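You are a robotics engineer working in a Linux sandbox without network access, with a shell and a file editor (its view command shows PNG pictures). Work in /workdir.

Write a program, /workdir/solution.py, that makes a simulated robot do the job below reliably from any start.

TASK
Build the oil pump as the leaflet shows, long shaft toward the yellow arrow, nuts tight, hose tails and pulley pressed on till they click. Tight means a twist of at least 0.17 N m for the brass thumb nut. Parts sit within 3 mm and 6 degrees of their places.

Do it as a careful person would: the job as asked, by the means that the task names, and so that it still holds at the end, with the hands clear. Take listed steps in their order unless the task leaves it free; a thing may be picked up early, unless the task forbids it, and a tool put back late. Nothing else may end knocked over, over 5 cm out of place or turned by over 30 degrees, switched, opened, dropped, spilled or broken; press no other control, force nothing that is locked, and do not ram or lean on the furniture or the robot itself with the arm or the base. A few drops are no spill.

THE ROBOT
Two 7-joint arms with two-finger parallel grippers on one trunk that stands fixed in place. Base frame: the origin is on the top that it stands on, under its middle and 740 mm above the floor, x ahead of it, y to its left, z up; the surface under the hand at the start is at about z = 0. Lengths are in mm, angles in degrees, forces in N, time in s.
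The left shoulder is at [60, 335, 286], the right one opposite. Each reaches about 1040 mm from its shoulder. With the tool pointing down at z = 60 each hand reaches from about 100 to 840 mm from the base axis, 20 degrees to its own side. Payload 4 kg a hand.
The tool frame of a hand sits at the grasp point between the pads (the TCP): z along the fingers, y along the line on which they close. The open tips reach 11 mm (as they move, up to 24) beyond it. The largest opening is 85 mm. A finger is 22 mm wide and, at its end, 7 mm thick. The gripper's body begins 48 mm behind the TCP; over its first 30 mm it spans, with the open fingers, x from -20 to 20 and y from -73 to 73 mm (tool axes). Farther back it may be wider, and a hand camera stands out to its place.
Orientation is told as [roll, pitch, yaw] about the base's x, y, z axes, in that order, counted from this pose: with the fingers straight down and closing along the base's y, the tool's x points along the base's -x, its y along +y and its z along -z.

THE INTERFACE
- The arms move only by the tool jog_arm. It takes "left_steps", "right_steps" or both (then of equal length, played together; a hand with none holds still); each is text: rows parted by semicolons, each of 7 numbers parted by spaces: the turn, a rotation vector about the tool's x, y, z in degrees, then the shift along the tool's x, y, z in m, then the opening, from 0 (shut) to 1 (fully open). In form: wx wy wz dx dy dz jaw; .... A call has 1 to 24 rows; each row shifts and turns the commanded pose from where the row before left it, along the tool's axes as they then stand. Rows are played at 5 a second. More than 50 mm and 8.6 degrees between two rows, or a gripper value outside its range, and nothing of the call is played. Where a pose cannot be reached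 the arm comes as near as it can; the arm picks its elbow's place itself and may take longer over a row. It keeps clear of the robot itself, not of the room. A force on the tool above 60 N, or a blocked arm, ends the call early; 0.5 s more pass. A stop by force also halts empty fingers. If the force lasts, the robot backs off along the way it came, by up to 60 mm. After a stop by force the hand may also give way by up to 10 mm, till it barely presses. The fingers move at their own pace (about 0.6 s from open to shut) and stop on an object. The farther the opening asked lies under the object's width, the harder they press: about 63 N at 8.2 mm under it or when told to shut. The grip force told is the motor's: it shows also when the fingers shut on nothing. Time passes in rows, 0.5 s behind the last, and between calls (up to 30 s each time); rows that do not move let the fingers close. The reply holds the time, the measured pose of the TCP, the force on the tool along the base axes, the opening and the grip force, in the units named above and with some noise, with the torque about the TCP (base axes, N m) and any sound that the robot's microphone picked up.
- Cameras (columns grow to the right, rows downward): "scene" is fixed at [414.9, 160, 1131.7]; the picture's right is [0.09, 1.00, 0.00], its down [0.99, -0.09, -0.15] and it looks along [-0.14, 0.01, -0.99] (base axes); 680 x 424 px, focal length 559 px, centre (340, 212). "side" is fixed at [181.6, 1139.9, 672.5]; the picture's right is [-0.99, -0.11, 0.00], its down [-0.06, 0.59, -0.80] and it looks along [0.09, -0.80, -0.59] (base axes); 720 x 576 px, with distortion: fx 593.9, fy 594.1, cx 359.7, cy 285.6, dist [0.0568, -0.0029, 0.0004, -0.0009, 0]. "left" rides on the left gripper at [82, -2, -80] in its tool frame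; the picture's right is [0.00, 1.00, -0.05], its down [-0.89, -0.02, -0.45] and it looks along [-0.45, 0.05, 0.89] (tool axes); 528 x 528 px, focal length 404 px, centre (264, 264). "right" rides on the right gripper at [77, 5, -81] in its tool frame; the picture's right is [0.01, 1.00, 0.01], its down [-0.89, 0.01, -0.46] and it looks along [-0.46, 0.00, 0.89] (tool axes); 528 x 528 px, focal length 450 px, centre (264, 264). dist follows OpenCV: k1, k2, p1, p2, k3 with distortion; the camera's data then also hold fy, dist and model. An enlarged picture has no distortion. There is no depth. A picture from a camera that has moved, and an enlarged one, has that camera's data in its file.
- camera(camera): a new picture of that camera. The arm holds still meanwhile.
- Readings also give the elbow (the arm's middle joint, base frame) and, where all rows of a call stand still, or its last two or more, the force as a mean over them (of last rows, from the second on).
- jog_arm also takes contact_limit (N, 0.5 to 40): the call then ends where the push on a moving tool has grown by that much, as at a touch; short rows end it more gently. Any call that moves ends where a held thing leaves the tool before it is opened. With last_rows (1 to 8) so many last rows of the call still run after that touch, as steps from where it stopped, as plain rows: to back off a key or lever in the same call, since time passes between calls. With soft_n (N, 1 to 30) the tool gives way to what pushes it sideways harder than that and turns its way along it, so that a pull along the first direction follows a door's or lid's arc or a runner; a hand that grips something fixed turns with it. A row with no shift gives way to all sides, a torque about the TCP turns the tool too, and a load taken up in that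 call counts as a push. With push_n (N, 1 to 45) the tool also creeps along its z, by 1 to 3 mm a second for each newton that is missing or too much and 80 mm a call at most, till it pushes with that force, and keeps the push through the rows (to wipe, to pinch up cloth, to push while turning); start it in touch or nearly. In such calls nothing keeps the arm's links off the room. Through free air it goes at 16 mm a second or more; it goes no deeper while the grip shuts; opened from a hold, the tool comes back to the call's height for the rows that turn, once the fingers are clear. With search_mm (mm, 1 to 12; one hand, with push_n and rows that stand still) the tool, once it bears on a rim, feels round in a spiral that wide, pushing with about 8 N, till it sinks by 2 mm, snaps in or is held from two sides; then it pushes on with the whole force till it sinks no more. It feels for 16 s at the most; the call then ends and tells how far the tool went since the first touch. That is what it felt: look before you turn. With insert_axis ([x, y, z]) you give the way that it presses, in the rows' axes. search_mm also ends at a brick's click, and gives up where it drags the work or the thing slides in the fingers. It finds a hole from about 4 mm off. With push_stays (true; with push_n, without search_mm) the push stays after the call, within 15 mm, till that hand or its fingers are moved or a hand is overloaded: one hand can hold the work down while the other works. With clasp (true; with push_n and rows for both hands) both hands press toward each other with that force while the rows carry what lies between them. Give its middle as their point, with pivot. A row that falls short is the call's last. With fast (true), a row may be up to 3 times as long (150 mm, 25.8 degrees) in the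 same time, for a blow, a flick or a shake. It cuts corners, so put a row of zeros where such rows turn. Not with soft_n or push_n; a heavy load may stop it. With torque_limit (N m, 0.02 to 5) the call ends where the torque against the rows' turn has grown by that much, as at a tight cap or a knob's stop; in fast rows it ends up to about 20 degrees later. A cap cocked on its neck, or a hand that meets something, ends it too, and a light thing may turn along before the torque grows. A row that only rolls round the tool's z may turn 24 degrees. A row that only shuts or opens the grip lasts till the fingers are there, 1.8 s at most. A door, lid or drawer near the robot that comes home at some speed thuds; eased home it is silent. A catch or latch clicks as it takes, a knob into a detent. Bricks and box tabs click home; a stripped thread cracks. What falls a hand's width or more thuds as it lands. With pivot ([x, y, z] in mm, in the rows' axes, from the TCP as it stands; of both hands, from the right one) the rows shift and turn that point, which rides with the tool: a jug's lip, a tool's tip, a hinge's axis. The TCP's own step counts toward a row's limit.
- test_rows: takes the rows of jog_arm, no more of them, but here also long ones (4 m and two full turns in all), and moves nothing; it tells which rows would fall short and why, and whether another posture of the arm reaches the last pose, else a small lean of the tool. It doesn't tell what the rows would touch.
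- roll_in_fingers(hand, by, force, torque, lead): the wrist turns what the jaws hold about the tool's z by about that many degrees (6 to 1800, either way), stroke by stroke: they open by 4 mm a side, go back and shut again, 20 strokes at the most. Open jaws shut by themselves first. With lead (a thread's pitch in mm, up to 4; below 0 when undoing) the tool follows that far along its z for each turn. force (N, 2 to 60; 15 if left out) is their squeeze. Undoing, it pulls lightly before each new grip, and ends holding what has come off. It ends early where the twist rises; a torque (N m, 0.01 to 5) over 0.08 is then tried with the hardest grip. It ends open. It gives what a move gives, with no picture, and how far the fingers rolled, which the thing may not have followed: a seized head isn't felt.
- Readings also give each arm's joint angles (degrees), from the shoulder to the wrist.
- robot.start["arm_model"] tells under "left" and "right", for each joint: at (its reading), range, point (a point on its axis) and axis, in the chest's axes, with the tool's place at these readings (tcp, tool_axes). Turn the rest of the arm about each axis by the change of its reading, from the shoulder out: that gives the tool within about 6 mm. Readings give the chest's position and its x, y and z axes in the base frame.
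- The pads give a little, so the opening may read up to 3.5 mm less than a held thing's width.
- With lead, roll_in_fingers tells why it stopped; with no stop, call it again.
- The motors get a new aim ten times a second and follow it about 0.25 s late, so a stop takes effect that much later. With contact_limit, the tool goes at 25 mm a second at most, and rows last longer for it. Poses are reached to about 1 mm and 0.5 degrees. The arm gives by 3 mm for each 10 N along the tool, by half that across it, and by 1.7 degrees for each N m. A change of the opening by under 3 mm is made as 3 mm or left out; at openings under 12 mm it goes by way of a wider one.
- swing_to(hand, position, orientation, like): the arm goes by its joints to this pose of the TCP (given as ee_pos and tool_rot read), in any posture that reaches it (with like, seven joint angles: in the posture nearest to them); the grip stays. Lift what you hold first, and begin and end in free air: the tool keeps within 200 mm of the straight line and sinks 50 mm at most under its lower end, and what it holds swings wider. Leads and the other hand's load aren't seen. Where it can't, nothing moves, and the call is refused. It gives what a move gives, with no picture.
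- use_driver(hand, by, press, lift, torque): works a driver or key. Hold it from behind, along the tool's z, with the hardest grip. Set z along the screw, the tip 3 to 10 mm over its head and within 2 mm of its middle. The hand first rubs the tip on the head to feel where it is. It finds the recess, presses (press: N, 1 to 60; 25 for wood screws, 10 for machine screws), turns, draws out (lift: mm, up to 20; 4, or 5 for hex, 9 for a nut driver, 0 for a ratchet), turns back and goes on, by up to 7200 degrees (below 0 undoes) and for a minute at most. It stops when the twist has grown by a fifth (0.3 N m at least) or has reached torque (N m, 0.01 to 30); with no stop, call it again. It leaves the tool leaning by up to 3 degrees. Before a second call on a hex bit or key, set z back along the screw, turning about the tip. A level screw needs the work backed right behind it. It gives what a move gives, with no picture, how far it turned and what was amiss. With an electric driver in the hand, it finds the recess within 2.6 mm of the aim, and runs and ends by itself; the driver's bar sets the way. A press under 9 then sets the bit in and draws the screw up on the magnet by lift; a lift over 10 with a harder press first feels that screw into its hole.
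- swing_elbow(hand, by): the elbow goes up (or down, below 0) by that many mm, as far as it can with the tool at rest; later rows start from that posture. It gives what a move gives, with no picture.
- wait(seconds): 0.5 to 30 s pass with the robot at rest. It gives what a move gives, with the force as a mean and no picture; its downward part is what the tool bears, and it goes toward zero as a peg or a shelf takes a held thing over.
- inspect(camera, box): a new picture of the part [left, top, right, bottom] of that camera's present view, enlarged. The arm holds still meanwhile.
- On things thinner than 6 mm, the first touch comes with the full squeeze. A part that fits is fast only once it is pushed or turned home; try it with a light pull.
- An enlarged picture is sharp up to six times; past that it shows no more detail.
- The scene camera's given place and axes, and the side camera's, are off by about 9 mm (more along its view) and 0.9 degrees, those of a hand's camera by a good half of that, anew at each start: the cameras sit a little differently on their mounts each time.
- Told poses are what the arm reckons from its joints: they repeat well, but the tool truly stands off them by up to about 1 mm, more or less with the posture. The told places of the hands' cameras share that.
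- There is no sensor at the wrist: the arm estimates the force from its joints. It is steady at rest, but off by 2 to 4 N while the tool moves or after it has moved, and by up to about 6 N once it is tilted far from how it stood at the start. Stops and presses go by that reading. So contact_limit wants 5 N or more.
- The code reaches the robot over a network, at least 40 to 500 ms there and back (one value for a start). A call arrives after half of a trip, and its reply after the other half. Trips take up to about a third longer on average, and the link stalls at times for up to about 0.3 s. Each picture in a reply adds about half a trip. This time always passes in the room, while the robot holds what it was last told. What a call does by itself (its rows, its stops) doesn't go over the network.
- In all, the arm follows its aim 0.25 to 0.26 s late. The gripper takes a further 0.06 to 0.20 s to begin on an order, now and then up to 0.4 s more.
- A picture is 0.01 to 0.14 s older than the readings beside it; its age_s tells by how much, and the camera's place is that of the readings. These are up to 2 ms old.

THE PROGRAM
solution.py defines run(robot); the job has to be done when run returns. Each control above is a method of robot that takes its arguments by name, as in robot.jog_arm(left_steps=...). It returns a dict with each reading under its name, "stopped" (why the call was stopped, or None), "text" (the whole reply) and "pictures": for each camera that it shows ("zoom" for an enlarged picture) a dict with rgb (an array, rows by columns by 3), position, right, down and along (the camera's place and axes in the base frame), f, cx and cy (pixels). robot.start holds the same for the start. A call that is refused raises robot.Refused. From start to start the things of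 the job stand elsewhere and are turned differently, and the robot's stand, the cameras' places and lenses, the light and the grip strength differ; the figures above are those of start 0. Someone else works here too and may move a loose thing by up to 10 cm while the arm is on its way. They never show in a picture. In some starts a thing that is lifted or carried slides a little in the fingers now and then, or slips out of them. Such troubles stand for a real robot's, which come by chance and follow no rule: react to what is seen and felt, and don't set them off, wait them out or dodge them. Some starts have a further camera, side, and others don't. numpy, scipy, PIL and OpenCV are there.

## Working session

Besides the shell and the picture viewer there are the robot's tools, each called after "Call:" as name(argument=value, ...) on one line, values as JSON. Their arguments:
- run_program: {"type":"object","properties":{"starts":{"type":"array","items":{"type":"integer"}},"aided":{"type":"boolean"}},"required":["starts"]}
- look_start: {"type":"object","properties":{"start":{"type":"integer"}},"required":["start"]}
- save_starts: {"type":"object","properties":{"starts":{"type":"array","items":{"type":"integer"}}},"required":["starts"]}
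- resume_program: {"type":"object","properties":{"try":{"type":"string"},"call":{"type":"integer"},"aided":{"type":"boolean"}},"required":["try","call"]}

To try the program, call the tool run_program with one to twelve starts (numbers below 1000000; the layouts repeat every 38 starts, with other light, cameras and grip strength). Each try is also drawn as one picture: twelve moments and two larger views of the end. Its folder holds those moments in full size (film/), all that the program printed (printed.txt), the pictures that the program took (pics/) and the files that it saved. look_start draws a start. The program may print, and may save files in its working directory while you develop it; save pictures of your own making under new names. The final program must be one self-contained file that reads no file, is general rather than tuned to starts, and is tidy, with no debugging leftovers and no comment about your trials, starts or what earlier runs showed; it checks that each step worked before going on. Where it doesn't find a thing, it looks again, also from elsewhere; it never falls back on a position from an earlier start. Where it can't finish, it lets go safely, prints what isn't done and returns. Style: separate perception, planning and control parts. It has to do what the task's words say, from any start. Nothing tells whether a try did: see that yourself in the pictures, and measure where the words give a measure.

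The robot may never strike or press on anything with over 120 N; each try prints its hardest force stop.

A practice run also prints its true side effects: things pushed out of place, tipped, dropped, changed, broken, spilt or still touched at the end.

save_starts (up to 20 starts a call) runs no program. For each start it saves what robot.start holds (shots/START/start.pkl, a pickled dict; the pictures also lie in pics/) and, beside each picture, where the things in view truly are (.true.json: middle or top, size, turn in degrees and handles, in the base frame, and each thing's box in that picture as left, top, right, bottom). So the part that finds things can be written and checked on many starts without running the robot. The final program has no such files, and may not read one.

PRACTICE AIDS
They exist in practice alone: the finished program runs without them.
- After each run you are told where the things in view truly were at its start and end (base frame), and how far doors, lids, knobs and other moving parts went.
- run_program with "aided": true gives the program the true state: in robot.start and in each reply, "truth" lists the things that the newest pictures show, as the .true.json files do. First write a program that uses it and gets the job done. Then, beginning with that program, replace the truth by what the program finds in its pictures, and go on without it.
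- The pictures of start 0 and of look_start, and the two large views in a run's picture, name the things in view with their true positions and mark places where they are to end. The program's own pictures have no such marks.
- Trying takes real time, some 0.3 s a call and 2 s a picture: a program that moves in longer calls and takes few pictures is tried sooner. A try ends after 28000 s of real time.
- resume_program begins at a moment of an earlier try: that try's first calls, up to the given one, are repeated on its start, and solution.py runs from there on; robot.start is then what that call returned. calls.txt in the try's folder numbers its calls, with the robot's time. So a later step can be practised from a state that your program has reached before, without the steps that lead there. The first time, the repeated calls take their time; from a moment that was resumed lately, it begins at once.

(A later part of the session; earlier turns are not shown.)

```bash
cd /workdir; cat src/45_path.py src/60_arm.py; sed -n '/^def gripper/,/^def [a-z]*(.*$/p' src/15_parts.py; grep -n "def \|^class " src/15_parts.py src/10_shape.py
```

```text
ROW_MM, ROW_DEGREES = 46.0, 8.4
ROW_JOINT_DEGREES = 11.0  # a joint that has to turn faster lags, and the elbow strays
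HOVER = 90.0              # how far behind a grasp the hand stops to look
LOOK_OUT = 250.0          # the least height above the bench at which it travels while it searches


def straight(a, b, step=ROW_MM):
    """Poses from a (left out) to b, one for each row."""
    distance, angle = gap(a, b)
    count = max(1, int(np.ceil(max(distance / step, angle / ROW_DEGREES))))
    return [blend(a, b, k / count) for k in range(1, count + 1)]


def paced(poses):
    """Resamples a dense path into rows, with a short last one to settle on."""
    cost = np.cumsum([0] + [max(d / ROW_MM, a / ROW_DEGREES) + 1e-6
                            for d, a in map(gap, poses, poses[1:])])
    ease = min(0.3, cost[-1] / 2)
    marks = np.r_[np.linspace(0, cost[-1] - ease, int(np.ceil(cost[-1] - ease)) + 1)[1:], cost[-1]]
    places = np.interp(marks, cost, np.arange(len(poses)))
    steps = np.minimum(places.astype(int), len(poses) - 2)
    return [blend(poses[k], poses[k + 1], place - k) for k, place in zip(steps, places)]


def unhurried(kinematics, joints, start, path):
    """The path with those rows halved in which a joint would have to turn too fast."""
    turns = abs(np.diff([joints] + kinematics.follow(joints, path), axis=0)).max(1)
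    return [blend(a, b, share) for a, b, most in zip([start] + path, path, turns)
            for share in ((0.5, 1) if most > ROW_JOINT_DEGREES else (1,))]


def raised(tool, height):
    return shifted(tool, Z * max(0.0, height - tool[2, 3]))


def ascent(kinematics, tool, height):
    """A path up to a height: straight, as far as the arm reaches."""
    return [kinematics.within_reach(above) for above in straight(tool, raised(tool, height))]


def nearest_on(path, tool):
    between = [blend(a, b, share) for a, b in itertools.pairwise(path) for share in np.linspace(0, 1, 21)]
    return min(between, key=lambda other: np.hypot(*gap(other, tool)))


def bearing_down(kinematics, tool, lead):
    """The aim, so many mm lower, with which a tool presses straight down: the arm gives outward as well as up."""
    outward = (tool[:3, 3] - kinematics.shoulder) * (1, 1, 0)
    return shifted(tool, -lead * (Z + outward / max(1100.0, np.linalg.norm(outward) / 0.42)))


def transit(kinematics, joints, start, goal, height, tuck=0.0):
    """A path that rises to `height`, swings round the shoulder with the elbow up, and sinks onto the goal.

    Halfway it is drawn toward the shoulder by the share `tuck` of its reach beyond the folded arm's.
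    """
    first, last = raised(start, height), raised(goal, height)
    begin, end = kinematics.posture(first), kinematics.posture(last)
    begin = joints + wrap((flipped(begin) if begin[5] * joints[5] < 0 else begin) - joints)
    offsets = [inverse(kinematics.forward(q)[0]) @ p for q, p in ((begin, first), (end, last))]
    middle = []
    for share in np.linspace(0, 1, 3 + int(np.abs(end - begin).max() / 8)):
        tool = kinematics.forward(begin + share * (end - begin))[0] @ blend(*offsets, share)
        line = first[2, 3] + share * (last[2, 3] - first[2, 3])
        outward = (tool[:3, 3] - kinematics.shoulder) * (1, 1, 0)
        inward = tuck * np.sin(np.pi * share) * max(0.0, np.linalg.norm(outward) - 290)
        middle.append(kinematics.within_reach(shifted(raised(tool, line), -inward * unit(outward))))
    up, down = (ascent(kinematics, tool, height) for tool in (start, goal))
    return paced([start] + up + middle + down[::-1] + [goal])


def swing_stages(kinematics, joints, path, height):
    """Pairs of tool pose and posture along a path, so close that swings from one to the next stay near it."""
    tools = [kinematics.within_reach(raised(tool, height)) for tool in path]
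    points = np.array([tool[:3, 3] for tool in tools])
    for count in range(1, 6):
        stages = [tools[max(0, len(tools) * k // count - 1)] for k in range(1, count + 1)]
        evenly = np.linspace(joints, kinematics.posture(tools[-1]), count + 1)[1:]
        postures = [min(posture, flipped(posture), key=lambda option: np.linalg.norm(option - even))
                    for posture, even in zip(map(kinematics.posture, stages), evenly)]
        pairs = list(itertools.pairwise([joints] + postures))
        halfway = [kinematics.forward((a + b) / 2)[0][:3, 3] for a, b in pairs]
        strays = [np.linalg.norm(points - point, axis=1).min() for point in halfway[count > 1:]]
        if max(abs(a[0] - b[0]) for a, b in pairs) < 90 and max(*strays, height - halfway[0][2]) < 40:
            break
    return zip(stages, postures)


# ======================================================================================
# Control
# ======================================================================================

class Setback(Exception):
    """A step did not work out and has to be tried anew."""


class Dropped(Setback):
    """The part has left the fingers."""

    def __init__(self, body):
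        super().__init__(f"the {PARTS[body.kind].name} slipped out of the fingers")
        self.body = body


@dataclass
class Load:
    """A part in the fingers."""
    body: Body                # in the tool's frame, as the camera sees it
    bias: np.ndarray          # from there to where it truly is
    width: float

    @property
    def pose(self):
        return self.body.pose @ self.bias


class Arm:
    """One arm with its gripper and camera."""

    def __init__(self, robot, hand):
        self.robot, self.hand = robot, hand
        self.kinematics = Kinematics(robot.start, hand)
        self.jaw, self.load = WIDEST, None
        self.clicked = False      # whether the part in work was heard to click
        self._read(robot.start)
        self.aim = self.pose      # the commanded pose, from which the tool hangs as on a spring
        self.correction = np.eye(4)
        self.lens = View(robot.start["pictures"][hand])
        self.mount = inverse(self.pose) @ self.lens.told
        self.lens.usable = ~self.lens.cover([self.fingers()], 4)
        self.pump_pose = None     # where this arm reckons the pump to be
        self.shunned = []         # tool poses that did not work

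    def _read(self, reply):
        rotation = Rotation.from_euler("xyz", reply[f"{self.hand}_tool_rot"], degrees=True).as_matrix()
        self.pose = pose(reply[f"{self.hand}_ee_pos"], rotation @ TOOL_DOWN)
        self.joints = np.array(reply[f"{self.hand}_joint angles"], float)
        self.force = np.array(reply[f"{self.hand}_force"], float)
        self.opening = float(reply[f"{self.hand}_opening"])
        self.stopped = reply["stopped"]
        self.clicked |= any(sound in reply["text"].partition("heard:")[2] for sound in ("snap", "click"))

    def call(self, control, path=(), **arguments):
        """Gives an order that moves the aim along a path, and notices if the part in the fingers gets lost."""
        self._read(getattr(self.robot, control)(**arguments))
        if self.stopped:
            self.aim = nearest_on(path, self.pose) if "line" in self.stopped else self.pose
            if gap(self.aim, self.pose)[0] > 2 + np.linalg.norm(self.force) / 3:
                self.aim = self.pose
        elif path:
            self.aim = path[-1]
        if self.load and self.opening < self.load.width - 2.5:
            load, self.load = self.load, None
            self.grip(0)
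            if self.opening < 3:
                raise Dropped(load.body.at(self.pose @ load.pose))
            self.load = Load(load.body, load.bias, self.opening)

    def play(self, poses, **options):
        """Aims at one tool pose after the other, one to a row.  Tells whether all rows were played."""
        for k in range(0, len(poses), 24):
            path, rows = [self.aim] + poses[k:k + 24], []
            for a, b in itertools.pairwise(path):
                step = inverse(a) @ b
                numbers = (*turn_vector(step[:3, :3]), *step[:3, 3] / 1000, self.jaw / WIDEST)
                rows.append(" ".join(f"{number:.6f}" for number in numbers))
            self.call("jog_arm", path, **{f"{self.hand}_steps": "; ".join(rows)}, **options)
            if self.stopped or max(gap(self.pose, self.aim)) > 15:
                return False
        return True

    def reckon(self):
        """In free air the tool is at its aim but for a little play; this keeps the two from drifting apart."""
        self.aim = blend(self.aim, self.pose, 0.4 if max(gap(self.aim, self.pose)) < 1.5 else 1.0)

    def move(self, goal, step=ROW_MM):
        self.play(straight(self.aim, goal, step) + [goal])
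        self.reckon()

    def approach(self, goal, step, force):
        """Moves toward a pose until a touch of this force.  Tells whether it got there."""
        return self.play(straight(self.aim, goal, step), contact_limit=force) and gap(self.pose, goal)[0] < 2.5

    def rest(self):
        self.call("wait", seconds=0.5)

    def swing(self, goal, posture, splits=2):
        """Goes to a pose joint by joint, in halves if need be; this sets the elbow upright.  Tells whether it could."""
        angles = Rotation.from_matrix(goal[:3, :3] @ TOOL_DOWN).as_euler("xyz", degrees=True)
        try:
            self.call("swing_to", [self.aim, goal], hand=self.hand, position=goal[:3, 3].round(2).tolist(),
                      orientation=angles.round(2).tolist(), like=posture.round(1).tolist())
        except self.robot.Refused:
            self.stopped, between = None, (self.joints + posture) / 2
            halfway = raised(self.kinematics.forward(between)[0], min(goal[2, 3], self.pose[2, 3]))
            stages = (self.kinematics.within_reach(halfway), between), (goal, posture)
            return splits > 0 and all(self.swing(*stage, splits - 1) for stage in stages)
        return not self.stopped

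    def travel(self, route):
        """Follows a route: by rows, or by swings if rows would tip the elbow over.  Tells whether it arrived."""
        goal, height = route.goal, route.height
        path = transit(self.kinematics, self.joints, self.aim, goal, height, route.tuck)
        if not self.kinematics.keeps_elbow_up(self.joints, path):
            height += 40
            if self.pose[2, 3] < height - 5:
                self.play(ascent(self.kinematics, self.pose, height))
            for stage in swing_stages(self.kinematics, self.joints, path, height):
                if not self.swing(*stage):
                    break
            if self.stopped:
                return False
            far = gap(self.pose, self.kinematics.within_reach(raised(goal, height)))[0] > 100
            path = transit(self.kinematics, self.joints, self.aim, goal, height, route.tuck * far)
        arrived = self.play(unhurried(self.kinematics, self.joints, self.aim, path) + [goal])
        self.reckon()
        if arrived and max(gap(self.aim, goal)) > 2:
            self.move(goal, 12)
        return gap(self.pose, goal)[0] < 5

    def grip(self, opening):
        self.jaw = float(np.clip(opening, 0, WIDEST))
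        self.play([self.aim])

    def rise(self, distance):
        self.move(shifted(self.pose, distance * Z), 20)

    def relax(self):
        """Takes all force off the tool."""
        if max(gap(self.aim, self.pose)) > 1:
            self.play(straight(self.aim, self.pose, 8))

    def wiggle(self, centre, radius, swing):
        """Bears down lightly while the tool circles, and swings to and fro about a point."""
        start = shifted(self.aim, Z * (self.pose[2, 3] - self.aim[2, 3]))
        tools = [shifted(spun(start, centre, swing * np.sin(2 * phase)), radius * np.sin(phase) * level(344 * phase))
                 for phase in np.linspace(0, np.pi, 24)]
        self.play([bearing_down(self.kinematics, tool, 3) for tool in tools])
        self.relax()

    def press(self, force, done):
        """Presses straight down ever harder, up to this force, until `done()`; then eases off."""
        self.relax()
        start, idle, trim = self.pose, self.force, np.zeros(3)
        for _ in range(20):
            push, moved = self.force - idle, (self.pose - start)[:3, 3]
            if done() or push[2] > force or np.linalg.norm(self.force) > 52:
                break
            trim += (0.4 * (push - np.clip(push, -1, 1)) - 0.5 * moved) * (1, 1, 0)
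            lead = self.pose[2, 3] - self.aim[2, 3] + min(4.0, 1.2 + (force - push[2]) / 3)
            self.play([bearing_down(self.kinematics, shifted(start, trim + moved * Z), lead)] * 2)
        self.relax()

    def roll(self, angle, step=ROW_DEGREES, **options):
        """Turns the tool about its own axis.  Tells whether it got all the way."""
        angles = np.linspace(0, angle, 1 + int(np.ceil(abs(angle) / step)))[1:]
        return self.play([self.aim @ pose(rotation=turn(Z * part)) for part in angles], **options)

    def fingers(self):
        return gripper(self.pose, self.opening, whole=False)

    def held(self):
        return self.load.body.at(self.pose @ self.load.pose)

    def let_go(self):
        """Opens the fingers, and lifts them clear of the part."""
        top = self.held().skin[:, 2].max()
        self.relax()
        self.load = None
        self.grip(self.opening + 8)
        self.rise(max(45, top + 15 - self.fingers().skin[:, 2].min()))

    def look(self, point=None, radius=None):
        """A new view from the hand: the whole picture, or enlarged round a point."""
        if point is None:
            return View(self.robot.camera(camera=self.hand)["pictures"][self.hand], self.correction)
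        lens = self.lens.seen_from(self.pose @ self.mount @ self.correction)
        size = min(lens.usable.shape)
        half = int(np.clip(radius * lens.pixels_per_mm(point), size / 12, size / 2))
        u, v = np.clip(lens.project(point), half, size - half).astype(int).tolist()
        return self._enlarged([u - half, v - half, u + half, v + half])

    def close_up(self, point, radius):
        """An enlarged view round a point, with the fingers marked as of no use."""
        view = self.look(point, radius)
        view.usable &= ~view.cover([self.fingers()])
        return view

    def look_sharply(self):
        """The whole picture at twice the detail."""
        size = min(self.lens.usable.shape)
        side = size * 6 // 11
        corners = itertools.product((0, size - side), repeat=2)
        tiles = [self._enlarged([u, v, u + side, v + side]) for u, v in corners]
        return stitched(self.look(), tiles)

    def _enlarged(self, box):
        return View(self.robot.inspect(camera=self.hand, box=box)["pictures"]["zoom"], self.correction)

    def spheres(self):
        return self.kinematics.spheres(self.joints)

    def distrust(self, tool):
        """The cost of a pose near which things have gone wrong."""
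        return 40 * sum(d < 20 and a < 35 for d, a in (gap(tool, shunned) for shunned in self.shunned))

    def reluctance(self, tool):
        """The cost of bringing this hand to a pose from where it is."""
        return self.distrust(tool) + abs(self.kinematics.posture(tool) - self.joints).max() / 40


def gripper_shape(opening, whole):
    """The fingers and their links in the tool frame; the whole hand has its body and cameras too."""
    shape, tip, inner = Shape(6.0), fingertip(opening), opening / 2
    boxes = []
    if whole:
        shape.solid(rectangle(20, max(66, inner + 34), tip - 86), rectangle(20, inner + 34, tip - 50))
        shape.loop(rectangle(20, inner + 34, tip - 50))
        boxes = [(0, 0, 20, max(66, inner + 34), -95, tip - 86), (0, 0, 42, 42, -200, -80), (-44, 0, 12, 17, -126, -82),
                 (82, 0, 22, 21, -120, -74), (40, 0, 40, 45, -180, -130)]
    for side in (1, -1):
        for half, thick, low, high in ((PAD_HALF, 7, 0, 6.5), (PAD_HALF, 13.5, 6.5, 40), (14, 32, 40, 60)):
            boxes.append((0, side * (inner + thick / 2), half, thick / 2, tip - high, tip - low))
    for x, y, half_x, half_y, back, front in boxes:
        shape.prism(rectangle(half_x, half_y, back) + (x, y, 0), front)
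        shape.loop(rectangle(half_x, half_y, front) + (x, y, 0))
    return shape


def gripper(tool, opening, whole=True):
src/15_parts.py:13:def arrow_shape():
src/15_parts.py:21:def bolts_shape():
src/15_parts.py:34:def base_shape():
src/15_parts.py:48:def block_shape():
src/15_parts.py:56:def turned_shape(profile, bore=None):
src/15_parts.py:64:def gear_shape(upper_shaft):
src/15_parts.py:84:def flange_shape(height):
src/15_parts.py:96:def case_shape():
src/15_parts.py:105:def cover_shape():
src/15_parts.py:117:def tail_shape():
src/15_parts.py:149:class Pinch:
src/15_parts.py:161:class Part:
src/15_parts.py:173:    def release(self):
src/15_parts.py:178:def end_to_end(length):
src/15_parts.py:228:def fingertip(opening):
src/15_parts.py:234:def gripper_shape(opening, whole):
src/15_parts.py:252:def gripper(tool, opening, whole=True):
src/15_parts.py:256:def pads_shape(opening):
src/15_parts.py:269:def mast():
src/15_parts.py:280:def column(shoulder):
src/10_shape.py:5:def circle(radius, z, at=(0, 0), count=None):
src/10_shape.py:10:def rectangle(half_x, half_y, z, rounding=0.0):
src/10_shape.py:17:class Shape:
src/10_shape.py:20:    def __init__(self, spacing=1.5):
src/10_shape.py:29:    def ring(self, radius, z, at=(0, 0), keep=None):
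src/10_shape.py:34:    def line(self, *corners):
src/10_shape.py:40:    def loop(self, corners):
src/10_shape.py:43:    def solid(self, lower, upper):
src/10_shape.py:52:    def prism(self, corners, top):
src/10_shape.py:55:    def revolve(self, profile, at=(0, 0), rings=True):
src/10_shape.py:67:    def include(self, other, frame):
src/10_shape.py:79:    def outline(self, eye):
src/10_shape.py:92:    def hides(self, points, eye, grow=-0.08):
src/10_shape.py:102:    def distance(self, points):
src/10_shape.py:108:    def surface(self):
src/10_shape.py:114:    def middle(self):
src/10_shape.py:118:    def reach(self):
src/10_shape.py:123:class Body:
src/10_shape.py:132:    def __post_init__(self):
src/10_shape.py:135:    def at(self, new_pose):
src/10_shape.py:138:    def world(self, points):
src/10_shape.py:141:    def local(self, points):
src/10_shape.py:145:    def middle(self):
src/10_shape.py:149:    def axis(self):
src/10_shape.py:153:    def reach(self):
src/10_shape.py:157:    def skin(self):
src/10_shape.py:160:    def distance(self, points):
src/10_shape.py:163:    def clearance(self, other):
src/10_shape.py:167:    def hides(self, points, eye, grow=-0.08):
```

```bash
cd /workdir; cat src/70_cell.py
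```

```text
class Workcell:
    """Both arms and what they know of the bench: moving about, and looking for things."""

    def __init__(self, robot):
        self.robot = robot
        self.arms = {hand: Arm(robot, hand) for hand in HANDS}
        self.scene = None
        self.last_used = None

    @property
    def ready_arms(self):
        return [arm for arm in self.arms.values() if arm.pump_pose is not None]

    def other(self, arm):
        return next(other for other in self.arms.values() if other is not arm)

    def go(self, arm, goal, above_bench=150.0):
        """Brings a hand to a pose in free air, after the other arm has made way."""
        scene, idle = self.scene, self.other(arm)
        route = plan_route(scene, arm, goal, scene.bench + above_bench)
        if idle is self.last_used or arm_gap(swept_spheres(idle.kinematics, [idle.joints]), route.spheres) < 50:
            retreat = plan_parking(scene, idle, route.spheres)
            if arm_gap(retreat.spheres, swept_spheres(arm.kinematics, [arm.joints])) < 25:
                arm.travel(plan_parking(scene, arm, retreat.spheres))
                route = plan_route(scene, arm, goal, scene.bench + above_bench)
                retreat = plan_parking(scene, idle, route.spheres)
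            idle.travel(retreat)
        self.last_used = arm
        if arm.pump_pose is not None:
            scene.anchor(arm.pump_pose)
        if not arm.travel(route):
            arm.shunned.append(goal)
            raise Setback(f"the {arm.hand} hand did not get where it was sent")

    def without_robot(self, view, arm=None, margin=8):
        """The view with the arms, and the fingers of the hand that took it, marked as of no use."""
        for each in self.arms.values():
            centres, radii = each.spheres()
            view.hide_spheres(centres[:UPPER_ARM + 3] if each is arm else centres, radii + margin)
        if arm:
            view.usable &= ~view.cover([arm.fingers()], margin / 2)
        return view

    def get_ready(self):
        """Finds the pump's base and lets each hand measure it."""
        pictures = self.robot.start["pictures"]
        for attempt in range(3):
            if not self.ready_arms:
                if attempt:
                    pictures = {name: self.robot.camera(camera=name)["pictures"][name] for name in pictures}
                self.find_pump(pictures)
            for arm in sorted(self.arms.values(), key=lambda arm: gap(arm.pose, self.scene.pump.pose)[0]):
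                if arm not in self.ready_arms:
                    with contextlib.suppress(Setback):
                        self.calibrate(arm, 105 - 25 * attempt)
        if not self.ready_arms:
            raise Setback("the pump's base could not be measured")

    def find_pump(self, pictures):
        views = {name: self.without_robot(View(picture), self.arms.get(name), 12) for name, picture in pictures.items()}
        evidence = [View(picture) for picture in pictures.values()]
        score, x, y, yaw = spot_pump(evidence)
        for arm, swing in itertools.product(self.arms.values(), (1, -2)):
            if score > 0.14:
                break
            rotation = turn(X * (-25 if arm.hand == "left" else 25) * swing) @ arm.pose[:3, :3]
            arm.move(pose(arm.pose[:3, 3], rotation))
            evidence.append(arm.look())
            score, x, y, yaw = spot_pump(evidence)
        if score == 0:
            raise Setback("the pump's base was not found")
        shoulders = [arm.kinematics.shoulder for arm in self.arms.values()]
        self.scene = scene = Scene(Body("base", pose((x, y, 28), turn(Z * yaw)), 0.96), shoulders)
        for name in sorted(views, key=lambda name: (name in HANDS, name)):
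            bare, top = bare_bench(views[name], scene.relief.likely_bench(scene.bench))
            scene.relief.widen(views[name], top, scene.bench)
            scene.relief.carve(views[name], bare, scene.bench, 8 if name in HANDS else 20)
        scene.relief.lower([scene.pump.middle, 0 * X] + shoulders, (150, 130, 130, 130), (0, 0, 0, 0))
        for arm in self.arms.values():
            centres, radii = arm.spheres()
            scene.relief.lower(centres, radii + 20, centres[:, 2] - radii - 20)

    def calibrate(self, arm, spin):
        """Measures the base, by sight and touch, together with the seat of this hand's camera."""
        scene = self.scene
        left, middle, right = calibration_poses(scene, arm.kinematics, spin)
        arm.jaw, views, pad_views = 30.0, [], []
        for tool in sorted([left, right], key=arm.reluctance) + [middle]:
            self.go(arm, tool, 160)
            arm.grip(arm.jaw)
            views.append(self.without_robot(arm.look(scene.pump.middle, 90), arm))
            pads = Body("pads", arm.pose, shape=pads_shape(arm.opening))
            pad_views.append((arm.look(pads.middle, 32), pads))
        results = [(*calibrate(views, scene.pump, *pair, 15), pair) for pair in pad_views]
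        base, correction, pair = max(results, key=lambda result: result[0].score)
        if base.score < 0.5:
            raise Setback("the pump's base was not recognised")
        scene.pump, arm.correction, arm.jaw = base, correction, 8.0
        _, tool = plan_touch(scene, arm, base.world([(0, 24, 0), (0, -24, 0)]), arm.jaw)
        if tool is not None:
            self.go(arm, shifted(tool, 60 * Z), 100)
            arm.move(shifted(tool, 7 * Z), 20)
            if not arm.approach(shifted(tool, -8 * Z), 1.5, 6):
                arm.press(6, lambda: arm.pose[2, 3] < tool[2, 3] - 8)
                felt = base.at(shifted(base.pose, Z * (arm.pose[2, 3] - tool[2, 3])))
                result = calibrate(views, felt, *pair, 0.01)
                if result[0].score > base.score - 0.15:
                    scene.pump, arm.correction = result
            arm.rise(60)
        arm.pump_pose = scene.pump.pose

    def watch(self, arm):
        """Takes a sharp view from where the hand is, and brings the scene up to date with it."""
        scene = self.scene
        arm.rest()
        view = self.without_robot(arm.look_sharply(), arm, 4)
        bare, top = bare_bench(view, scene.relief.likely_bench(scene.bench))
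        if bare.any():
            Finder(view, bare, scene).update()
        known = view.cover([scene.pump] + scene.loose, 12) & view.usable
        if not scene.fitted:
            scene.relief.widen(view, top, scene.bench)
        joined = ndimage.binary_propagation(top, mask=bare)      # a translucent can looks like a piece of bench
        scene.relief.carve(view, joined | known, scene.bench, 2)
        return view

    def search(self, centre, spread, kinds, most_views):
        """Looks over the bench, first near a centre, until all parts of these kinds are known."""
        scene, grid = self.scene, self.scene.relief.grid
        points = grid.points(scene.bench)
        away = np.linalg.norm((points - centre)[..., :2], axis=-1)
        interest = np.exp(-away / spread) + 0.01 * np.exp(-away / 500)
        for count in range(most_views):
            if all(map(scene.knows_all, kinds)):
                break
            low = morph(scene.relief.height < 100, cv2.MORPH_DILATE, 3)
            weights = interest * np.where(low, 1.0, 0.1) * morph(scene.relief.bench, cv2.MORPH_DILATE, 8)
            target = points[np.unravel_index(ndimage.gaussian_filter(weights, 10).argmax(), grid.shape)]
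            options, distance = [], min(490, 280 + spread + 60 * count)
            for arm in self.ready_arms:
                cost, route = plan_vantage(scene, arm, target, distance, points[::3, ::3].reshape(-1, 3),
                                           weights[::3, ::3].ravel())
                options.append((cost - 8 * (arm is self.last_used), arm, route))
            cost, arm, route = min(options, key=rating)
            interest[np.linalg.norm(points - target, axis=-1) < 130] *= 0.4
            if cost < 100:
                arm.jaw = WIDEST
                arm.shunned.append(route.goal)
                with contextlib.suppress(Setback):
                    self.go(arm, route.goal, LOOK_OUT)
                view = self.watch(arm)
                view.usable = morph(view.usable, cv2.MORPH_ERODE, 25)
                interest[view.shows(view.project(points), 60) & (unit(view.eye - points)[..., 2] > 0.65)] *= 0.08
```

```bash
cd /workdir; cat src/80_job.py
```

```text
# ======================================================================================
# The job
# ======================================================================================

ATTEMPTS = 14             # for each part
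PRESS_FORCE = 43.0
NUT_TORQUES = ((6, 9), (0.42, 0.2))       # turns, and the twist then asked: weak pads may slip before the higher one


class Handling(Workcell):
    """Taking loose parts, and putting them down."""

    def __init__(self, robot):
        super().__init__(robot)
        self.last_seen = {}   # kind: where one went missing

    def miss(self, body, fallen=False):
        """Notes that a part is no longer where it was."""
        self.scene.loose = [other for other in self.scene.loose if np.linalg.norm(other.middle - body.middle) > 6]
        self.last_seen[body.kind] = body.middle
        if fallen:
            self.scene.upset.add(body.kind)

    def choose(self, kind, place):
        """(part, grasp) for the next part of a kind: straight to its place if that goes well, else to the bench."""
        scene = self.scene
        if kind in self.last_seen:
            self.search(self.last_seen.pop(kind), 90, [kind], 4)
        if not any(body.kind == kind and scene.doubted(body) < 2 for body in scene.loose):
            self.search(scene.pump.middle, 500, [kind], 12)
        planners = [GraspPlanner(scene, self.ready_arms, body, place) for body in scene.loose if body.kind == kind]
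        options = []
        for direct, planner in itertools.product((True, False), planners):
            body = planner.moving
            in_the_way = body.skin[:, 2].min() > scene.pump.pose[2, 3] - 15
            extra = 70 * scene.doubted(body) - 200 * in_the_way + 70 * (not direct)
            if all(cost > extra + 50 * (not direct) for cost, _, _ in options):
                grasp = planner.grasp(body, planner.seat_goals if direct else planner.bench_goals)
                options.append((grasp.cost + extra, body, grasp))
        cost, body, grasp = min(options, key=rating, default=(np.inf, None, None))
        if np.isinf(cost):
            for planner in planners:
                self.miss(planner.moving)
                self.drag_free(planner.moving)
            raise Setback(f"no {PARTS[kind].name} was {'within reach' if planners else 'found'}")
        return body, grasp

    def toucher(self, points, loose=None):
        """(tool pose, arm) for laying shut fingers on one of these points; the pose is None if no hand can."""
        options = [(*plan_touch(self.scene, arm, points, 0, loose), arm) for arm in self.ready_arms]
        return min(options, key=lambda option: option[0] - 12 * (option[2] is self.last_used))[1:]

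    def drag_free(self, body):
        """Draws a part that the fingers cannot get round toward the open, under their tips."""
        tops, step = plan_drag(self.scene, body)
        tool, arm = self.toucher(tops, body)
        if tool is not None:
            arm.jaw = 0.0
            self.go(arm, shifted(tool, 40 * Z))
            arm.grip(0)
            arm.approach(shifted(tool, -2 * Z), 3, 6)
            arm.play([bearing_down(arm.kinematics, shifted(arm.pose, share * step), 2)
                      for share in np.linspace(0, 1, 10)], contact_limit=15)
            arm.rise(60)
            self.scene.upset.add(body.kind)

    def hover_over(self, body, grasp):
        """Brings the hand to where it looks at a part before taking it.  Onto a doubtful one it feels its way down."""
        scene, arm, hover = self.scene, grasp.arm, hovering(grasp.tool)
        try:
            if not scene.doubted(body):
                return self.go(arm, hover)
            way_up = ascent(arm.kinematics, hover, scene.bench + LOOK_OUT)
            self.go(arm, way_up[-1])
            if not arm.play(way_up[::-1] + [hover] * 2, contact_limit=10):
                arm.rise(30)
                raise Setback(f"something stood in the way of the {arm.hand} hand")
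        except Setback:
            scene.doubts.append(body.middle)
            arm.shunned += [grasp.tool] * 5
            raise

    def take(self, body, grasp):
        """Looks at a part from close by, grips it and lifts it."""
        scene, arm = self.scene, grasp.arm
        arm.jaw, bench = grasp.opening, scene.bench
        arm.shunned.append(grasp.tool)
        self.hover_over(body, grasp)
        expected = grasp.body.at(shifted(grasp.body.pose, (scene.bench - bench) * Z))
        others = scene.bodies(body)
        view = arm.close_up(expected.middle, expected.reach + (25 if body.kind in GEARS else 14))
        seen = recognise(expected, view, others)
        if seen.score < (0.27 if scene.doubted(body) else 0.42):
            scene.doubts.append(body.middle)
            self.miss(body)
            raise Setback(f"the {PARTS[body.kind].name} was not where it had been")
        scene.loose[scene.loose.index(body)] = seen
        if seen.kind != body.kind or gap(seen.pose, expected.pose)[1] > 45:
            arm.shunned.pop()
            seen.lead = 0.3
            raise Setback(f"the {PARTS[body.kind].name} had been mistaken")
        tool = carried_over(grasp.tool, grasp.body, seen)
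        arm.approach(tool @ pose(-55 * Z), 20, 12)
        arm.approach(tool, 5, 9)
        if gap(arm.pose, tool)[0] < 3:
            arm.grip(0)
        if not 0.52 * grasp.width < arm.opening < grasp.width + 3:
            arm.grip(grasp.opening)
            arm.move(hovering(tool), 20)
            scene.doubts.append(seen.middle)
            self.miss(seen, fallen=True)
            raise Setback(f"the {PARTS[body.kind].name} was not gripped")
        arm.shunned.pop()
        scene.loose.remove(seen)
        view, others = arm.look(seen.middle, seen.reach + 4), others + [arm.fingers()]
        held, bias = measure_held(seen, view, others, arm.pose), pose()
        if is_upright(seen):
            standing = measure_loose(seen, [view], others)
            held = measure_held(standing, view, others, arm.pose)
            if max(gap(held.pose, standing.pose)) < 3:
                bias = inverse(held.pose) @ standing.pose
        arm.load = Load(held.at(inverse(arm.pose) @ held.pose), bias, arm.opening)
        arm.move(shifted(arm.pose, 25 * Z), 6)

    def check_load(self, arm):
        """Measures how the part now sits in the fingers.  Tells whether that could be seen."""
        body = arm.load.body.at(arm.pose @ arm.load.body.pose)
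        view = arm.look(body.middle, body.reach + 8)
        seen = measure_carried(body, view, [self.scene.pump, arm.fingers()], arm.pose)
        if seen.score > 0.3:
            arm.load.body = seen.at(inverse(arm.pose) @ seen.pose)
        return seen.score > 0.3

    def destination(self, arm, place, on_bench=False):
        """Where the part in the hand is best put, on its seat or on the bench; None if it cannot be."""
        held = arm.held()
        planner = GraspPlanner(self.scene, self.ready_arms, held, place)
        goals = planner.bench_goals if on_bench else planner.seat_goals
        return planner.destination(arm, held, arm.pose, arm.opening, goals)[1]

    def put_down(self, arm, place):
        """Sets the part on the bench where it can best be taken again."""
        goal = self.destination(arm, place, on_bench=True)
        if goal is None:
            raise Setback(f"there was no room to put the {PARTS[arm.load.body.kind].name} down")
        arm.shunned.append(goal.pose @ inverse(arm.load.pose))
        self.go(arm, shifted(goal.pose, 25 * Z) @ inverse(arm.load.pose))
        self.check_load(arm)
        tool = goal.pose @ inverse(arm.load.pose)
        arm.approach(shifted(tool, 12 * Z), 5, 9)
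        arm.approach(shifted(tool, -2.5 * Z), 2, 6)
        self.scene.loose.append(goal)
        arm.let_go()

    def fetch(self, kind, place):
        """(arm, goal) once a part of this kind is in a hand in such a way that it can go to its place."""
        for _ in range(4):
            for arm in self.ready_arms:
                if arm.load:
                    self.put_down(arm, place)
            body, grasp = self.choose(kind, place)
            self.take(body, grasp)
            goal = self.destination(grasp.arm, place) if grasp.direct else None
            if goal:
                return grasp.arm, goal
        raise Setback(f"no hand could bring the {PARTS[kind].name} to its place")


class Assembly(Handling):
    """Fitting the parts to the pump, one after the other."""

    def build(self):
        self.get_ready()
        self.search(self.scene.pump.middle, 500, list(PARTS), 9)
        for kind, part in PARTS.items():
            for place in part.places:
                self.fit(kind, place)

    def fit(self, kind, place):
        """Fetches a part and puts it in, as often as it takes."""
        scene, yaw, trouble = self.scene, None, None
        for _ in range(ATTEMPTS):
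            try:
                felt_home = False
                if yaw is None:
                    arm, goal = self.fetch(kind, place)
                    yaw, felt_home = self.insert(arm, place, goal)
                if self.make_sure(arm, kind, place, yaw, felt_home):
                    return
                yaw = None
                raise Setback(f"the {PARTS[kind].name} did not go home")
            except (Setback, self.robot.Refused) as setback:
                trouble = setback
                print(f"Trying again: {setback}.")
                if isinstance(setback, Dropped):
                    self.miss(setback.body, fallen=True)
                    if np.linalg.norm(scene.pump.local(setback.body.pose[:3, 3])[:2] - place) < 8:
                        arm, yaw = self.last_used, scene.yaw_of(setback.body)
        raise trouble

    def make_sure(self, arm, kind, place, yaw, felt_home):
        """Tells by sight, touch and sound whether the part is home, after driving it there if need be."""
        scene, home = self.scene, PARTS[kind].home
        seen = self.examine(arm, kind, place, yaw)
        if seen and angle_between(seen.axis, Z) > 7:
            scene.loose.append(seen)
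            return False
        rise = np.inf if seen is None else scene.pump.local(seen.pose[:3, 3])[2] - home
        if not (felt_home and rise < 2):
            rise = self.drive_home(kind, place, yaw, seen, felt_home)
        clicked = PARTS[kind].fit != "snap" or any(each.clicked for each in self.arms.values())
        if abs(rise) < 2 and clicked:
            scene.build_in(kind, place, seen or scene.seat(kind, place, yaw=yaw))
        elif abs(rise) < 2 or rise > 0 and seen:
            scene.loose.append(scene.seat(kind, place, home + rise, yaw))
        else:
            self.miss(scene.seat(kind, place), fallen=True)
        return (kind, place) in scene.fitted

    def insert(self, arm, place, goal):
        """Puts the part in the hand into its place and lets go.  Gives its turn, and whether it was felt to go home."""
        scene, kind, part = self.scene, goal.kind, PARTS[goal.kind]
        arm.clicked = self.other(arm).clicked = False
        for attempt in range(3):
            yaw = scene.yaw_of(goal)
            if kind == "short gear":
                driving = heading(scene.fitted["long gear", SHAFTS[0]][:, 0])
                yaw += wrap(TOOTH_PITCH / 2 - driving - yaw, TOOTH_PITCH)

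            def tool_at(height):
                return scene.seat(kind, place, height, yaw).pose @ inverse(arm.load.pose)

            self.go(arm, tool_at(part.mouth + 22), 100)
            if not self.check_load(arm):
                arm.shunned.append(tool_at(part.release))
            elif max(gap(tool_at(part.mouth + 22), arm.pose)) < 4 or self.still_fits(arm, place, yaw):
                arm.move(tool_at(part.mouth + 8), 8)
                around = scene.pump.world((*place, min(part.mouth, COVER_TOP)))
                view = arm.close_up(around, 50 if goal.reach < 60 else 100)
                scene.anchor(measure_pump(scene.pump, view, [arm.held()]).pose)
                arm.approach(tool_at(part.mouth + 3), 5, 10)
                if self.lower_in(arm, part, tool_at, attempt):
                    if part.fit == "thread":
                        return yaw, self.run_down(arm, place)
                    arm.let_go()
                    return yaw, part.fit == "loose" or part.fit == "snap" and arm.clicked
                arm.shunned.append(tool_at(part.release))
                arm.move(raised(arm.pose, tool_at(part.mouth + 22)[2, 3]), 8)
            goal = self.destination(arm, place)
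            if goal is None:
                break
        raise Setback(f"the {part.name} did not go in")

    def still_fits(self, arm, place, yaw):
        """Whether a part that has slid in the fingers can still be seated with this turn."""
        held = arm.held()
        planner = GraspPlanner(self.scene, self.ready_arms, held, place)
        tool = self.scene.seat(held.kind, place, planner.part.release, yaw).pose @ inverse(arm.load.pose)
        return bool(planner.seat_goals(held, arm.pose)) and np.isfinite(planner.release_cost(arm, tool, arm.opening))

    def lower_in(self, arm, part, tool_at, attempt):
        """Lowers the part into what guides it, feeling for the way.  Tells whether it is in far enough to let go."""
        def height():
            return self.scene.pump.local(arm.held().pose[:3, 3])[2]

        def pressed():
            return arm.clicked or height() < part.release + (0.3 if part.fit == "tight" else -3)

        low_enough = {"loose": part.home + 1.5, "thread": part.mouth - 2.5}.get(part.fit, part.mouth - 3)
        arm.approach(tool_at(part.release - 1.5), 3, 8)
        for radius in (2.5, 4, 5.5):
            if height() < low_enough or part.fit != "loose" and radius > 2.5 and height() < part.mouth - 0.7:
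                break
            arm.wiggle(arm.held().middle, radius, {TOOTH_PITCH: 20, 180: 2, 360: 2}.get(part.period, 0))
            arm.approach(shifted(arm.pose, Z * (part.release - 1.5 - height())), 3, 8)
        if part.fit in ("tight", "snap"):
            arm.press(PRESS_FORCE if height() < part.mouth + 0.5 + attempt else 15, pressed)
        if part.fit == "tight":
            low_enough = (part.mouth + part.release) / 2
        return height() < low_enough + 0.5 + attempt

    def run_down(self, arm, place):
        """Starts the nut in the fingers on its stud, screws it down and leaves it.  Tells whether it came tight."""
        centre, start = arm.held().middle, arm.pose
        forward = plan_stroke(self.scene, arm, start)[1]
        arm.play([bearing_down(arm.kinematics, spun(start, centre, -angle), 2)
                  for angle in np.arange(0, min(forward, 190) + 1, 8)])
        arm.relax()
        arm.load = None
        return self.tighten(arm, place)

    def tighten(self, arm, place):
        """Turns the nut between the fingers, stroke by stroke, until the twist rises three times running."""
        pump, width, tight = self.scene.pump, 25 * self.scene.pump.scale, False
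        arm.grip(width + 8)
        arm.move(pose(pump.world((*place, COVER_TOP + 12)) + fingertip(width) * Z,
                      turn_onto(arm.aim[:3, 2], -Z) @ arm.aim[:3, :3]), 5)
        back, forward = plan_stroke(self.scene, arm, arm.aim)
        stroke = np.clip(forward - back - 20, 40, 200)
        arm.roll(max(back, (back + forward - stroke) / 2 - 10))
        for turns in np.arange(0, 11, stroke / 360):
            torque, begin = float(np.interp(turns, *NUT_TORQUES)), arm.aim
            arm.grip(0)
            if not arm.roll(stroke, torque_limit=torque):
                tight = not any(arm.roll(12, 2, torque_limit=min(torque, 0.28)) for _ in range(2))
            arm.grip(width + 8)
            if tight:
                break
            arm.roll(20 - (heading((inverse(begin) @ arm.aim)[:, 0]) + 20) % 360)
            if max(gap(arm.aim, begin)) > 0.5:
                arm.move(begin)
        arm.rise(45)
        return tight

    def examine(self, arm, kind, place, yaw):
        """The part as it is seen at its place, or None.  A second look is taken from another side."""
        scene = self.scene
        for look in range(2):
            seat = scene.seat(kind, place, yaw=yaw)
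            if look or arm is not self.last_used or gap(arm.pose, seat.pose)[0] > 200:
                arm.jaw = 40.0
                self.go(arm, max(calibration_poses(scene, arm.kinematics, 70), key=lambda tool: gap(tool, arm.pose)[1]))
            view = arm.close_up(seat.middle, max(seat.reach + 15, 50))
            scene.anchor(measure_pump(scene.pump, view, [seat]).pose)
            others = [scene.pump.at(shifted(scene.pump.pose, -Z))]
            seen = measure_seated(scene.seat(kind, place, yaw=yaw), view, others)
            if (seen.score > 0.33 and (look or len(visible_edges(seen, view, others)) > 55)
                    and (kind != "bush" or is_bronze(view, seen.world(circle(8.2, 13.9))))):
                return seen
        return None

    def drive_home(self, kind, place, yaw, seen, felt_home):
        """Presses or screws a part home.  Gives how far above home it is then felt; below it if it is not there."""
        scene, part = self.scene, PARTS[kind]
        if kind == "bush" and seen is None:
            return -np.inf
        force = PRESS_FORCE if part.fit in ("tight", "snap") else 22
        rise = max(self.press_on(scene.seat(kind, place, yaw=yaw), crown, force) for crown in part.crowns)
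        if part.fit == "thread" and rise > -2 and (rise > 2 or not felt_home):
            self.tighten_anew(scene.seat(kind, place, part.home + rise), place)
            rise = self.press_on(scene.seat(kind, place), part.crowns[0], force)
        return rise

    def press_on(self, seat, crown, force):
        """Presses on a point of a part's top with shut fingers.  Gives how far above home that point then is."""
        scene, part, pump = self.scene, PARTS[seat.kind], self.scene.pump
        tool, arm = self.toucher([seat.world(crown)])
        if tool is None:
            raise Setback(f"no hand could press on the {part.name}")
        arm.jaw = 0.0
        self.go(arm, shifted(tool, (part.mouth - part.home + 20) * Z), 100)
        tool = scene.pump.pose @ inverse(pump.pose) @ tool
        arm.grip(0)

        def rise():
            return (arm.pose[2, 3] - tool[2, 3]) / pump.scale

        arm.approach(shifted(tool, -3 * Z), 3, 8)
        if rise() > -2.5:
            arm.press(force, lambda: arm.clicked or rise() < (-3 if part.fit == "snap" else 0.3))
        felt = rise()
        arm.rise(50)
        return felt

    def tighten_anew(self, nut, place):
        """Backs a nut off a little, so that its thread can catch, and screws it down again."""
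        scene = self.scene
        planner = GraspPlanner(scene, self.ready_arms, nut, place)
        grasp, pump = planner.grasp(nut, planner.seat_goals), scene.pump
        if np.isinf(grasp.cost):
            raise Setback("no hand could reach the nut")
        arm = grasp.arm
        goal = planner.destination(arm, nut, grasp.tool, grasp.width, planner.seat_goals)[1]
        tool = pose(nut.pose[:3, 3], goal.pose[:3, :3]) @ inverse(nut.pose) @ grasp.tool
        arm.jaw = grasp.width + 8
        self.go(arm, shifted(tool, 50 * Z), 100)
        if not arm.approach(scene.pump.pose @ inverse(pump.pose) @ tool, 5, 9):
            arm.rise(50)
            raise Setback("the fingers did not get round the nut")
        back, forward = plan_stroke(scene, arm, arm.aim)
        arm.roll(forward)
        arm.grip(0)
        arm.roll(back - forward)
        if not self.tighten(arm, place):
            raise Setback("the nut did not come tight")

    def unfinished(self):
        fitted = self.scene.fitted if self.scene else {}
        return [part.name for kind, part in PARTS.items() for place in part.places if (kind, place) not in fitted]

    def clear_hands(self):
        """Puts down what is still held, and takes the hands away from the work."""
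        for arm in self.ready_arms:
            for _ in range(3):
                if arm.load:
                    with contextlib.suppress(Setback):
                        self.put_down(arm, PARTS[arm.load.body.kind].places[0])
            if arm.load:
                with contextlib.suppress(Setback):
                    arm.approach(resting(arm.held(), self.scene.bench).pose @ inverse(arm.load.pose), 5, 7)
                    arm.let_go()
        if self.last_used:
            idle = self.other(self.last_used)
            busy = swept_spheres(idle.kinematics, [idle.joints])
            self.last_used.travel(plan_parking(self.scene, self.last_used, busy))


def run(robot):
    job = Assembly(robot)
    try:
        job.build()
        print("The oil pump is built.")
    except (Setback, robot.Refused) as trouble:
        print(f"Stopped: {trouble}. Not fitted: {', '.join(job.unfinished())}.")
    with contextlib.suppress(Setback, robot.Refused):
        job.clear_hands()
```

```bash
cd /workdir; sed -n 100,175p src/10_shape.py; sed -n 226,290p src/15_parts.py; cat dev/fake.py; cd dev; export OMP_NUM_THREADS=1; time python3 p3.py
```

```text
        return (enter < leave).any(1)

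    def distance(self, points):
        """A lower bound of each point's distance from the solids; negative inside."""
        beyond = points @ self.planes[:, :3].T - self.planes[:, 3]
        return np.maximum.reduceat(beyond, self.firsts, axis=1).min(1)

    def surface(self):
        """Points spread over the rims and edges, one to a cell of 3 mm."""
        points = np.vstack([self.skin, self.edges[:, :3]])
        return points[np.unique(np.rint(points / 3), axis=0, return_index=True)[1]]

    def middle(self):
        return (self.skin.min(0) + self.skin.max(0)) / 2

    def reach(self):
        return np.linalg.norm(self.skin - self.middle, axis=1).max()


@dataclass(eq=False)
class Body:
    """A shape somewhere in the world."""
    kind: str
    pose: np.ndarray
    scale: float = 1.0
    score: float = 0.0
    shape: Shape = None
    lead: float = 0.0         # how much better it suits the pictures than a thing of another kind

    def __post_init__(self):
        self.shape = self.shape or SHAPES[self.kind]

    def at(self, new_pose):
        return Body(self.kind, new_pose, self.scale, self.score, self.shape)

    def world(self, points):
        return apply(self.pose, np.asarray(points, float) * self.scale)

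    def local(self, points):
        return (np.asarray(points, float) - self.pose[:3, 3]) @ self.pose[:3, :3] / self.scale

    @property
    def middle(self):
        return self.world(self.shape.middle)

    @property
    def axis(self):
        return self.pose[:3, 2]

    @property
    def reach(self):
        return self.shape.reach * self.scale

    @property
    def skin(self):
        return self.world(self.shape.skin)

    def distance(self, points):
        return self.shape.distance(self.local(points)) * self.scale

    def clearance(self, other):
        return min(self.distance(other.world(other.shape.surface)).min(),
                   other.distance(self.world(self.shape.surface)).min())

    def hides(self, points, eye, grow=-0.08):
        return self.shape.hides(self.local(points), self.local(eye), grow)




def fingertip(opening):
    """How far the fingertips reach beyond the TCP: they swing on parallel links."""
    return np.sqrt(57.15 ** 2 - (opening / 2 - 4.9) ** 2) - 32


@functools.cache
def gripper_shape(opening, whole):
    """The fingers and their links in the tool frame; the whole hand has its body and cameras too."""
    shape, tip, inner = Shape(6.0), fingertip(opening), opening / 2
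    boxes = []
    if whole:
        shape.solid(rectangle(20, max(66, inner + 34), tip - 86), rectangle(20, inner + 34, tip - 50))
        shape.loop(rectangle(20, inner + 34, tip - 50))
        boxes = [(0, 0, 20, max(66, inner + 34), -95, tip - 86), (0, 0, 42, 42, -200, -80), (-44, 0, 12, 17, -126, -82),
                 (82, 0, 22, 21, -120, -74), (40, 0, 40, 45, -180, -130)]
    for side in (1, -1):
        for half, thick, low, high in ((PAD_HALF, 7, 0, 6.5), (PAD_HALF, 13.5, 6.5, 40), (14, 32, 40, 60)):
            boxes.append((0, side * (inner + thick / 2), half, thick / 2, tip - high, tip - low))
    for x, y, half_x, half_y, back, front in boxes:
        shape.prism(rectangle(half_x, half_y, back) + (x, y, 0), front)
        shape.loop(rectangle(half_x, half_y, front) + (x, y, 0))
    return shape


def gripper(tool, opening, whole=True):
    return Body("gripper", tool, shape=gripper_shape(round(opening), whole))


def pads_shape(opening):
    """The edges of the finger pads that a hand's own camera sees."""
    shape, tip = Shape(0.7), fingertip(opening)
    for side in (1, -1):
        face, rubber, back = side * (opening / 2 + np.array([0, 1.55, 6.6]))
        shape.prism(rectangle(PAD_HALF, 3.3, tip - 38) + Y * (face + back) / 2, tip - PAD_CORNER)
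        for x, y in ((PAD_HALF, face), (PAD_HALF, rubber), (PAD_HALF, back), (-PAD_HALF, face)):
            shape.line((x, y, tip - 34), (x, y, tip - 5))
        shape.line((10.28, face, tip - 1.71), (10.28, back, tip - 1.71))
        shape.line((PAD_HALF, back, tip - 38), (PAD_HALF, face, tip - 38), (-PAD_HALF, face, tip - 38))
    return shape


def mast():
    """The foot and the pole of the robot's camera mast."""
    foot, pole = Shape(), Shape(10.0)
    foot.revolve([(54, -12), (54, 6), (49, 6), (49, 55), (35, 62), (35, 84)])
    foot.prism(rectangle(96, 26, 84) - 28 * X, 110)
    foot.loop(rectangle(96, 26, 110) - 28 * X)
    pole.solid(circle(20, 110, (-12, 0), 8), circle(20, 850, (-160, 0), 8))
    pole.line((8, 0, 110), (-140, 0, 850))
    return [Body("robot", pose(), shape=shape) for shape in (foot, pole)]


def column(shoulder):
    """The part of an arm that stands still."""
    shape = Shape()
    shape.prism(rectangle(52, 52, -12), 3)
    shape.revolve([(48, 3), (48, 60), (48, 120), (50, 180), (62, 240), (62, 335)])
    return Body("robot", pose(shoulder * (1, 1, 0)), shape=shape)


# kinematic stand-in: exercises planning code offline
import sys; sys.path.insert(0,'/workdir'); sys.path.insert(0,'/workdir/dev')
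from tools import *
from truthlib import *
class R0:
    Refused=KeyError
    def __init__(s,n): s.start=start(n)
if __name__=='__main__':
  for n in range(38):
    t=time.time(); c=Workcell(R0(n))
    try: c.find_pump()
    except AttributeError: print(n,'needs look'); continue
    o=[]
    for a in c.arms.values():
        tp=touch_pose(c.scene,a.kinematics,8.)
        ps=calibration_poses(c.scene,a.kinematics)
        o.append((None if tp is None else round(angle_between(tp[:3,2],-Z)),[(round(float(reach_cost(a.kinematics,p)),0),round(c.scene.crowding(a.kinematics,a.kinematics.posture(p)))) for p in ps]))
    print(n,c.scene.pump.pose[:2,3],o,round(time.time()-t,1))
def staged(s):
    c=Assembly(R0(s)); scene,V,T,D=load(s); c.scene=scene; scene.loose=T
    for v in V:
        bare,top=bare_bench(v,scene.relief.likely_bench(scene.bench)); scene.relief.widen(v,top,scene.bench); scene.relief.carve(v,bare|v.cover([scene.pump]+T,12)&v.usable,scene.bench,2)
    for a in c.arms.values(): a.pump_pose=scene.pump.pose
    c.search=lambda *a:None; c.V=V
    return c
def B(t): return Body(t[0],t[1],t[2],t[3])
def put_state(c,S):
    sc=c.scene=Scene(B(S['pump']),[a.kinematics.shoulder for a in c.arms.values()]) if c.scene is None else c.scene
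    sc.pump=B(S['pump']); sc.loose=[B(t) for t in S['loose']]; sc.upset=set(S['upset']); sc.fitted={}
    for (k,p),f in S['fitted'].items(): sc.build_in(k,p,sc.seat(k,p,yaw=heading(f[:,0])))
def restore(run,n):
    """the job as it was at the last part begun at or before call n"""
    d=f'/workdir/runs/{run}/'; r=R0.__new__(R0); r.start=pickle.load(open(d+'start.pkl','rb')); c=Assembly(r)
    f=[f for f in sorted(glob.glob(d+'s[0-9]*.pkl'),key=num) if num(f)<=n][-1]; S=pickle.load(open(f,'rb'))
    if 'centre' in S: c.scene=Scene(Body('base',S['centre'],.96),[a.kinematics.shoulder for a in c.arms.values()])
    else:
        for a in c.arms.values(): a.move=lambda *x:None; a.look=lambda a=a:a.lens
        c.find_pump(r.start['pictures'])
    put_state(c,S); c.scene.relief.height=S['height'].astype(float); c.scene.relief.bench=S['bench']
    for h,v in S['arms'].items(): vars(c.arms[h]).update(v); c.arms[h].aim=c.arms[h].pose
    c.last_used=c.arms[S['last']]; c.search=lambda *a:None
    return c
def num(f): return int(f.split('/')[-1][1:].split('_')[0])
def kept(run,tag): return [(num(f),pickle.load(open(f,'rb'))) for f in sorted(glob.glob(f'/workdir/runs/{run}/k*_{tag}.pkl'),key=num)]
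  route h 135 tuck 0.9 crowd 29 cost 53 [-20, -20, -14, -10, 10, 28, 30, 24, 33, 52, 70, 76]
  0.40s
grasp right 90 True heading -15 tilt 0 -20 -20 0.6s
  route h 142 tuck 0.0 crowd 27 cost 27 [107, 88, 73, 58, 50, 42, 32, 10, -20, -20]
  route h 210 tuck 0.9 crowd 27 cost 53 [-20, -20, -20, -20, -10, 10, 10, 42, 44, 62, 73, 94]
parked [ 282. -270.  370.]
retreat [ 427. -232.  370.] [15.  9.  0. 85.  0. 86. 80.] crowd 0 gap -24 0.1s
real	0m2.140s
user	0m2.027s
sys	0m0.112s
```

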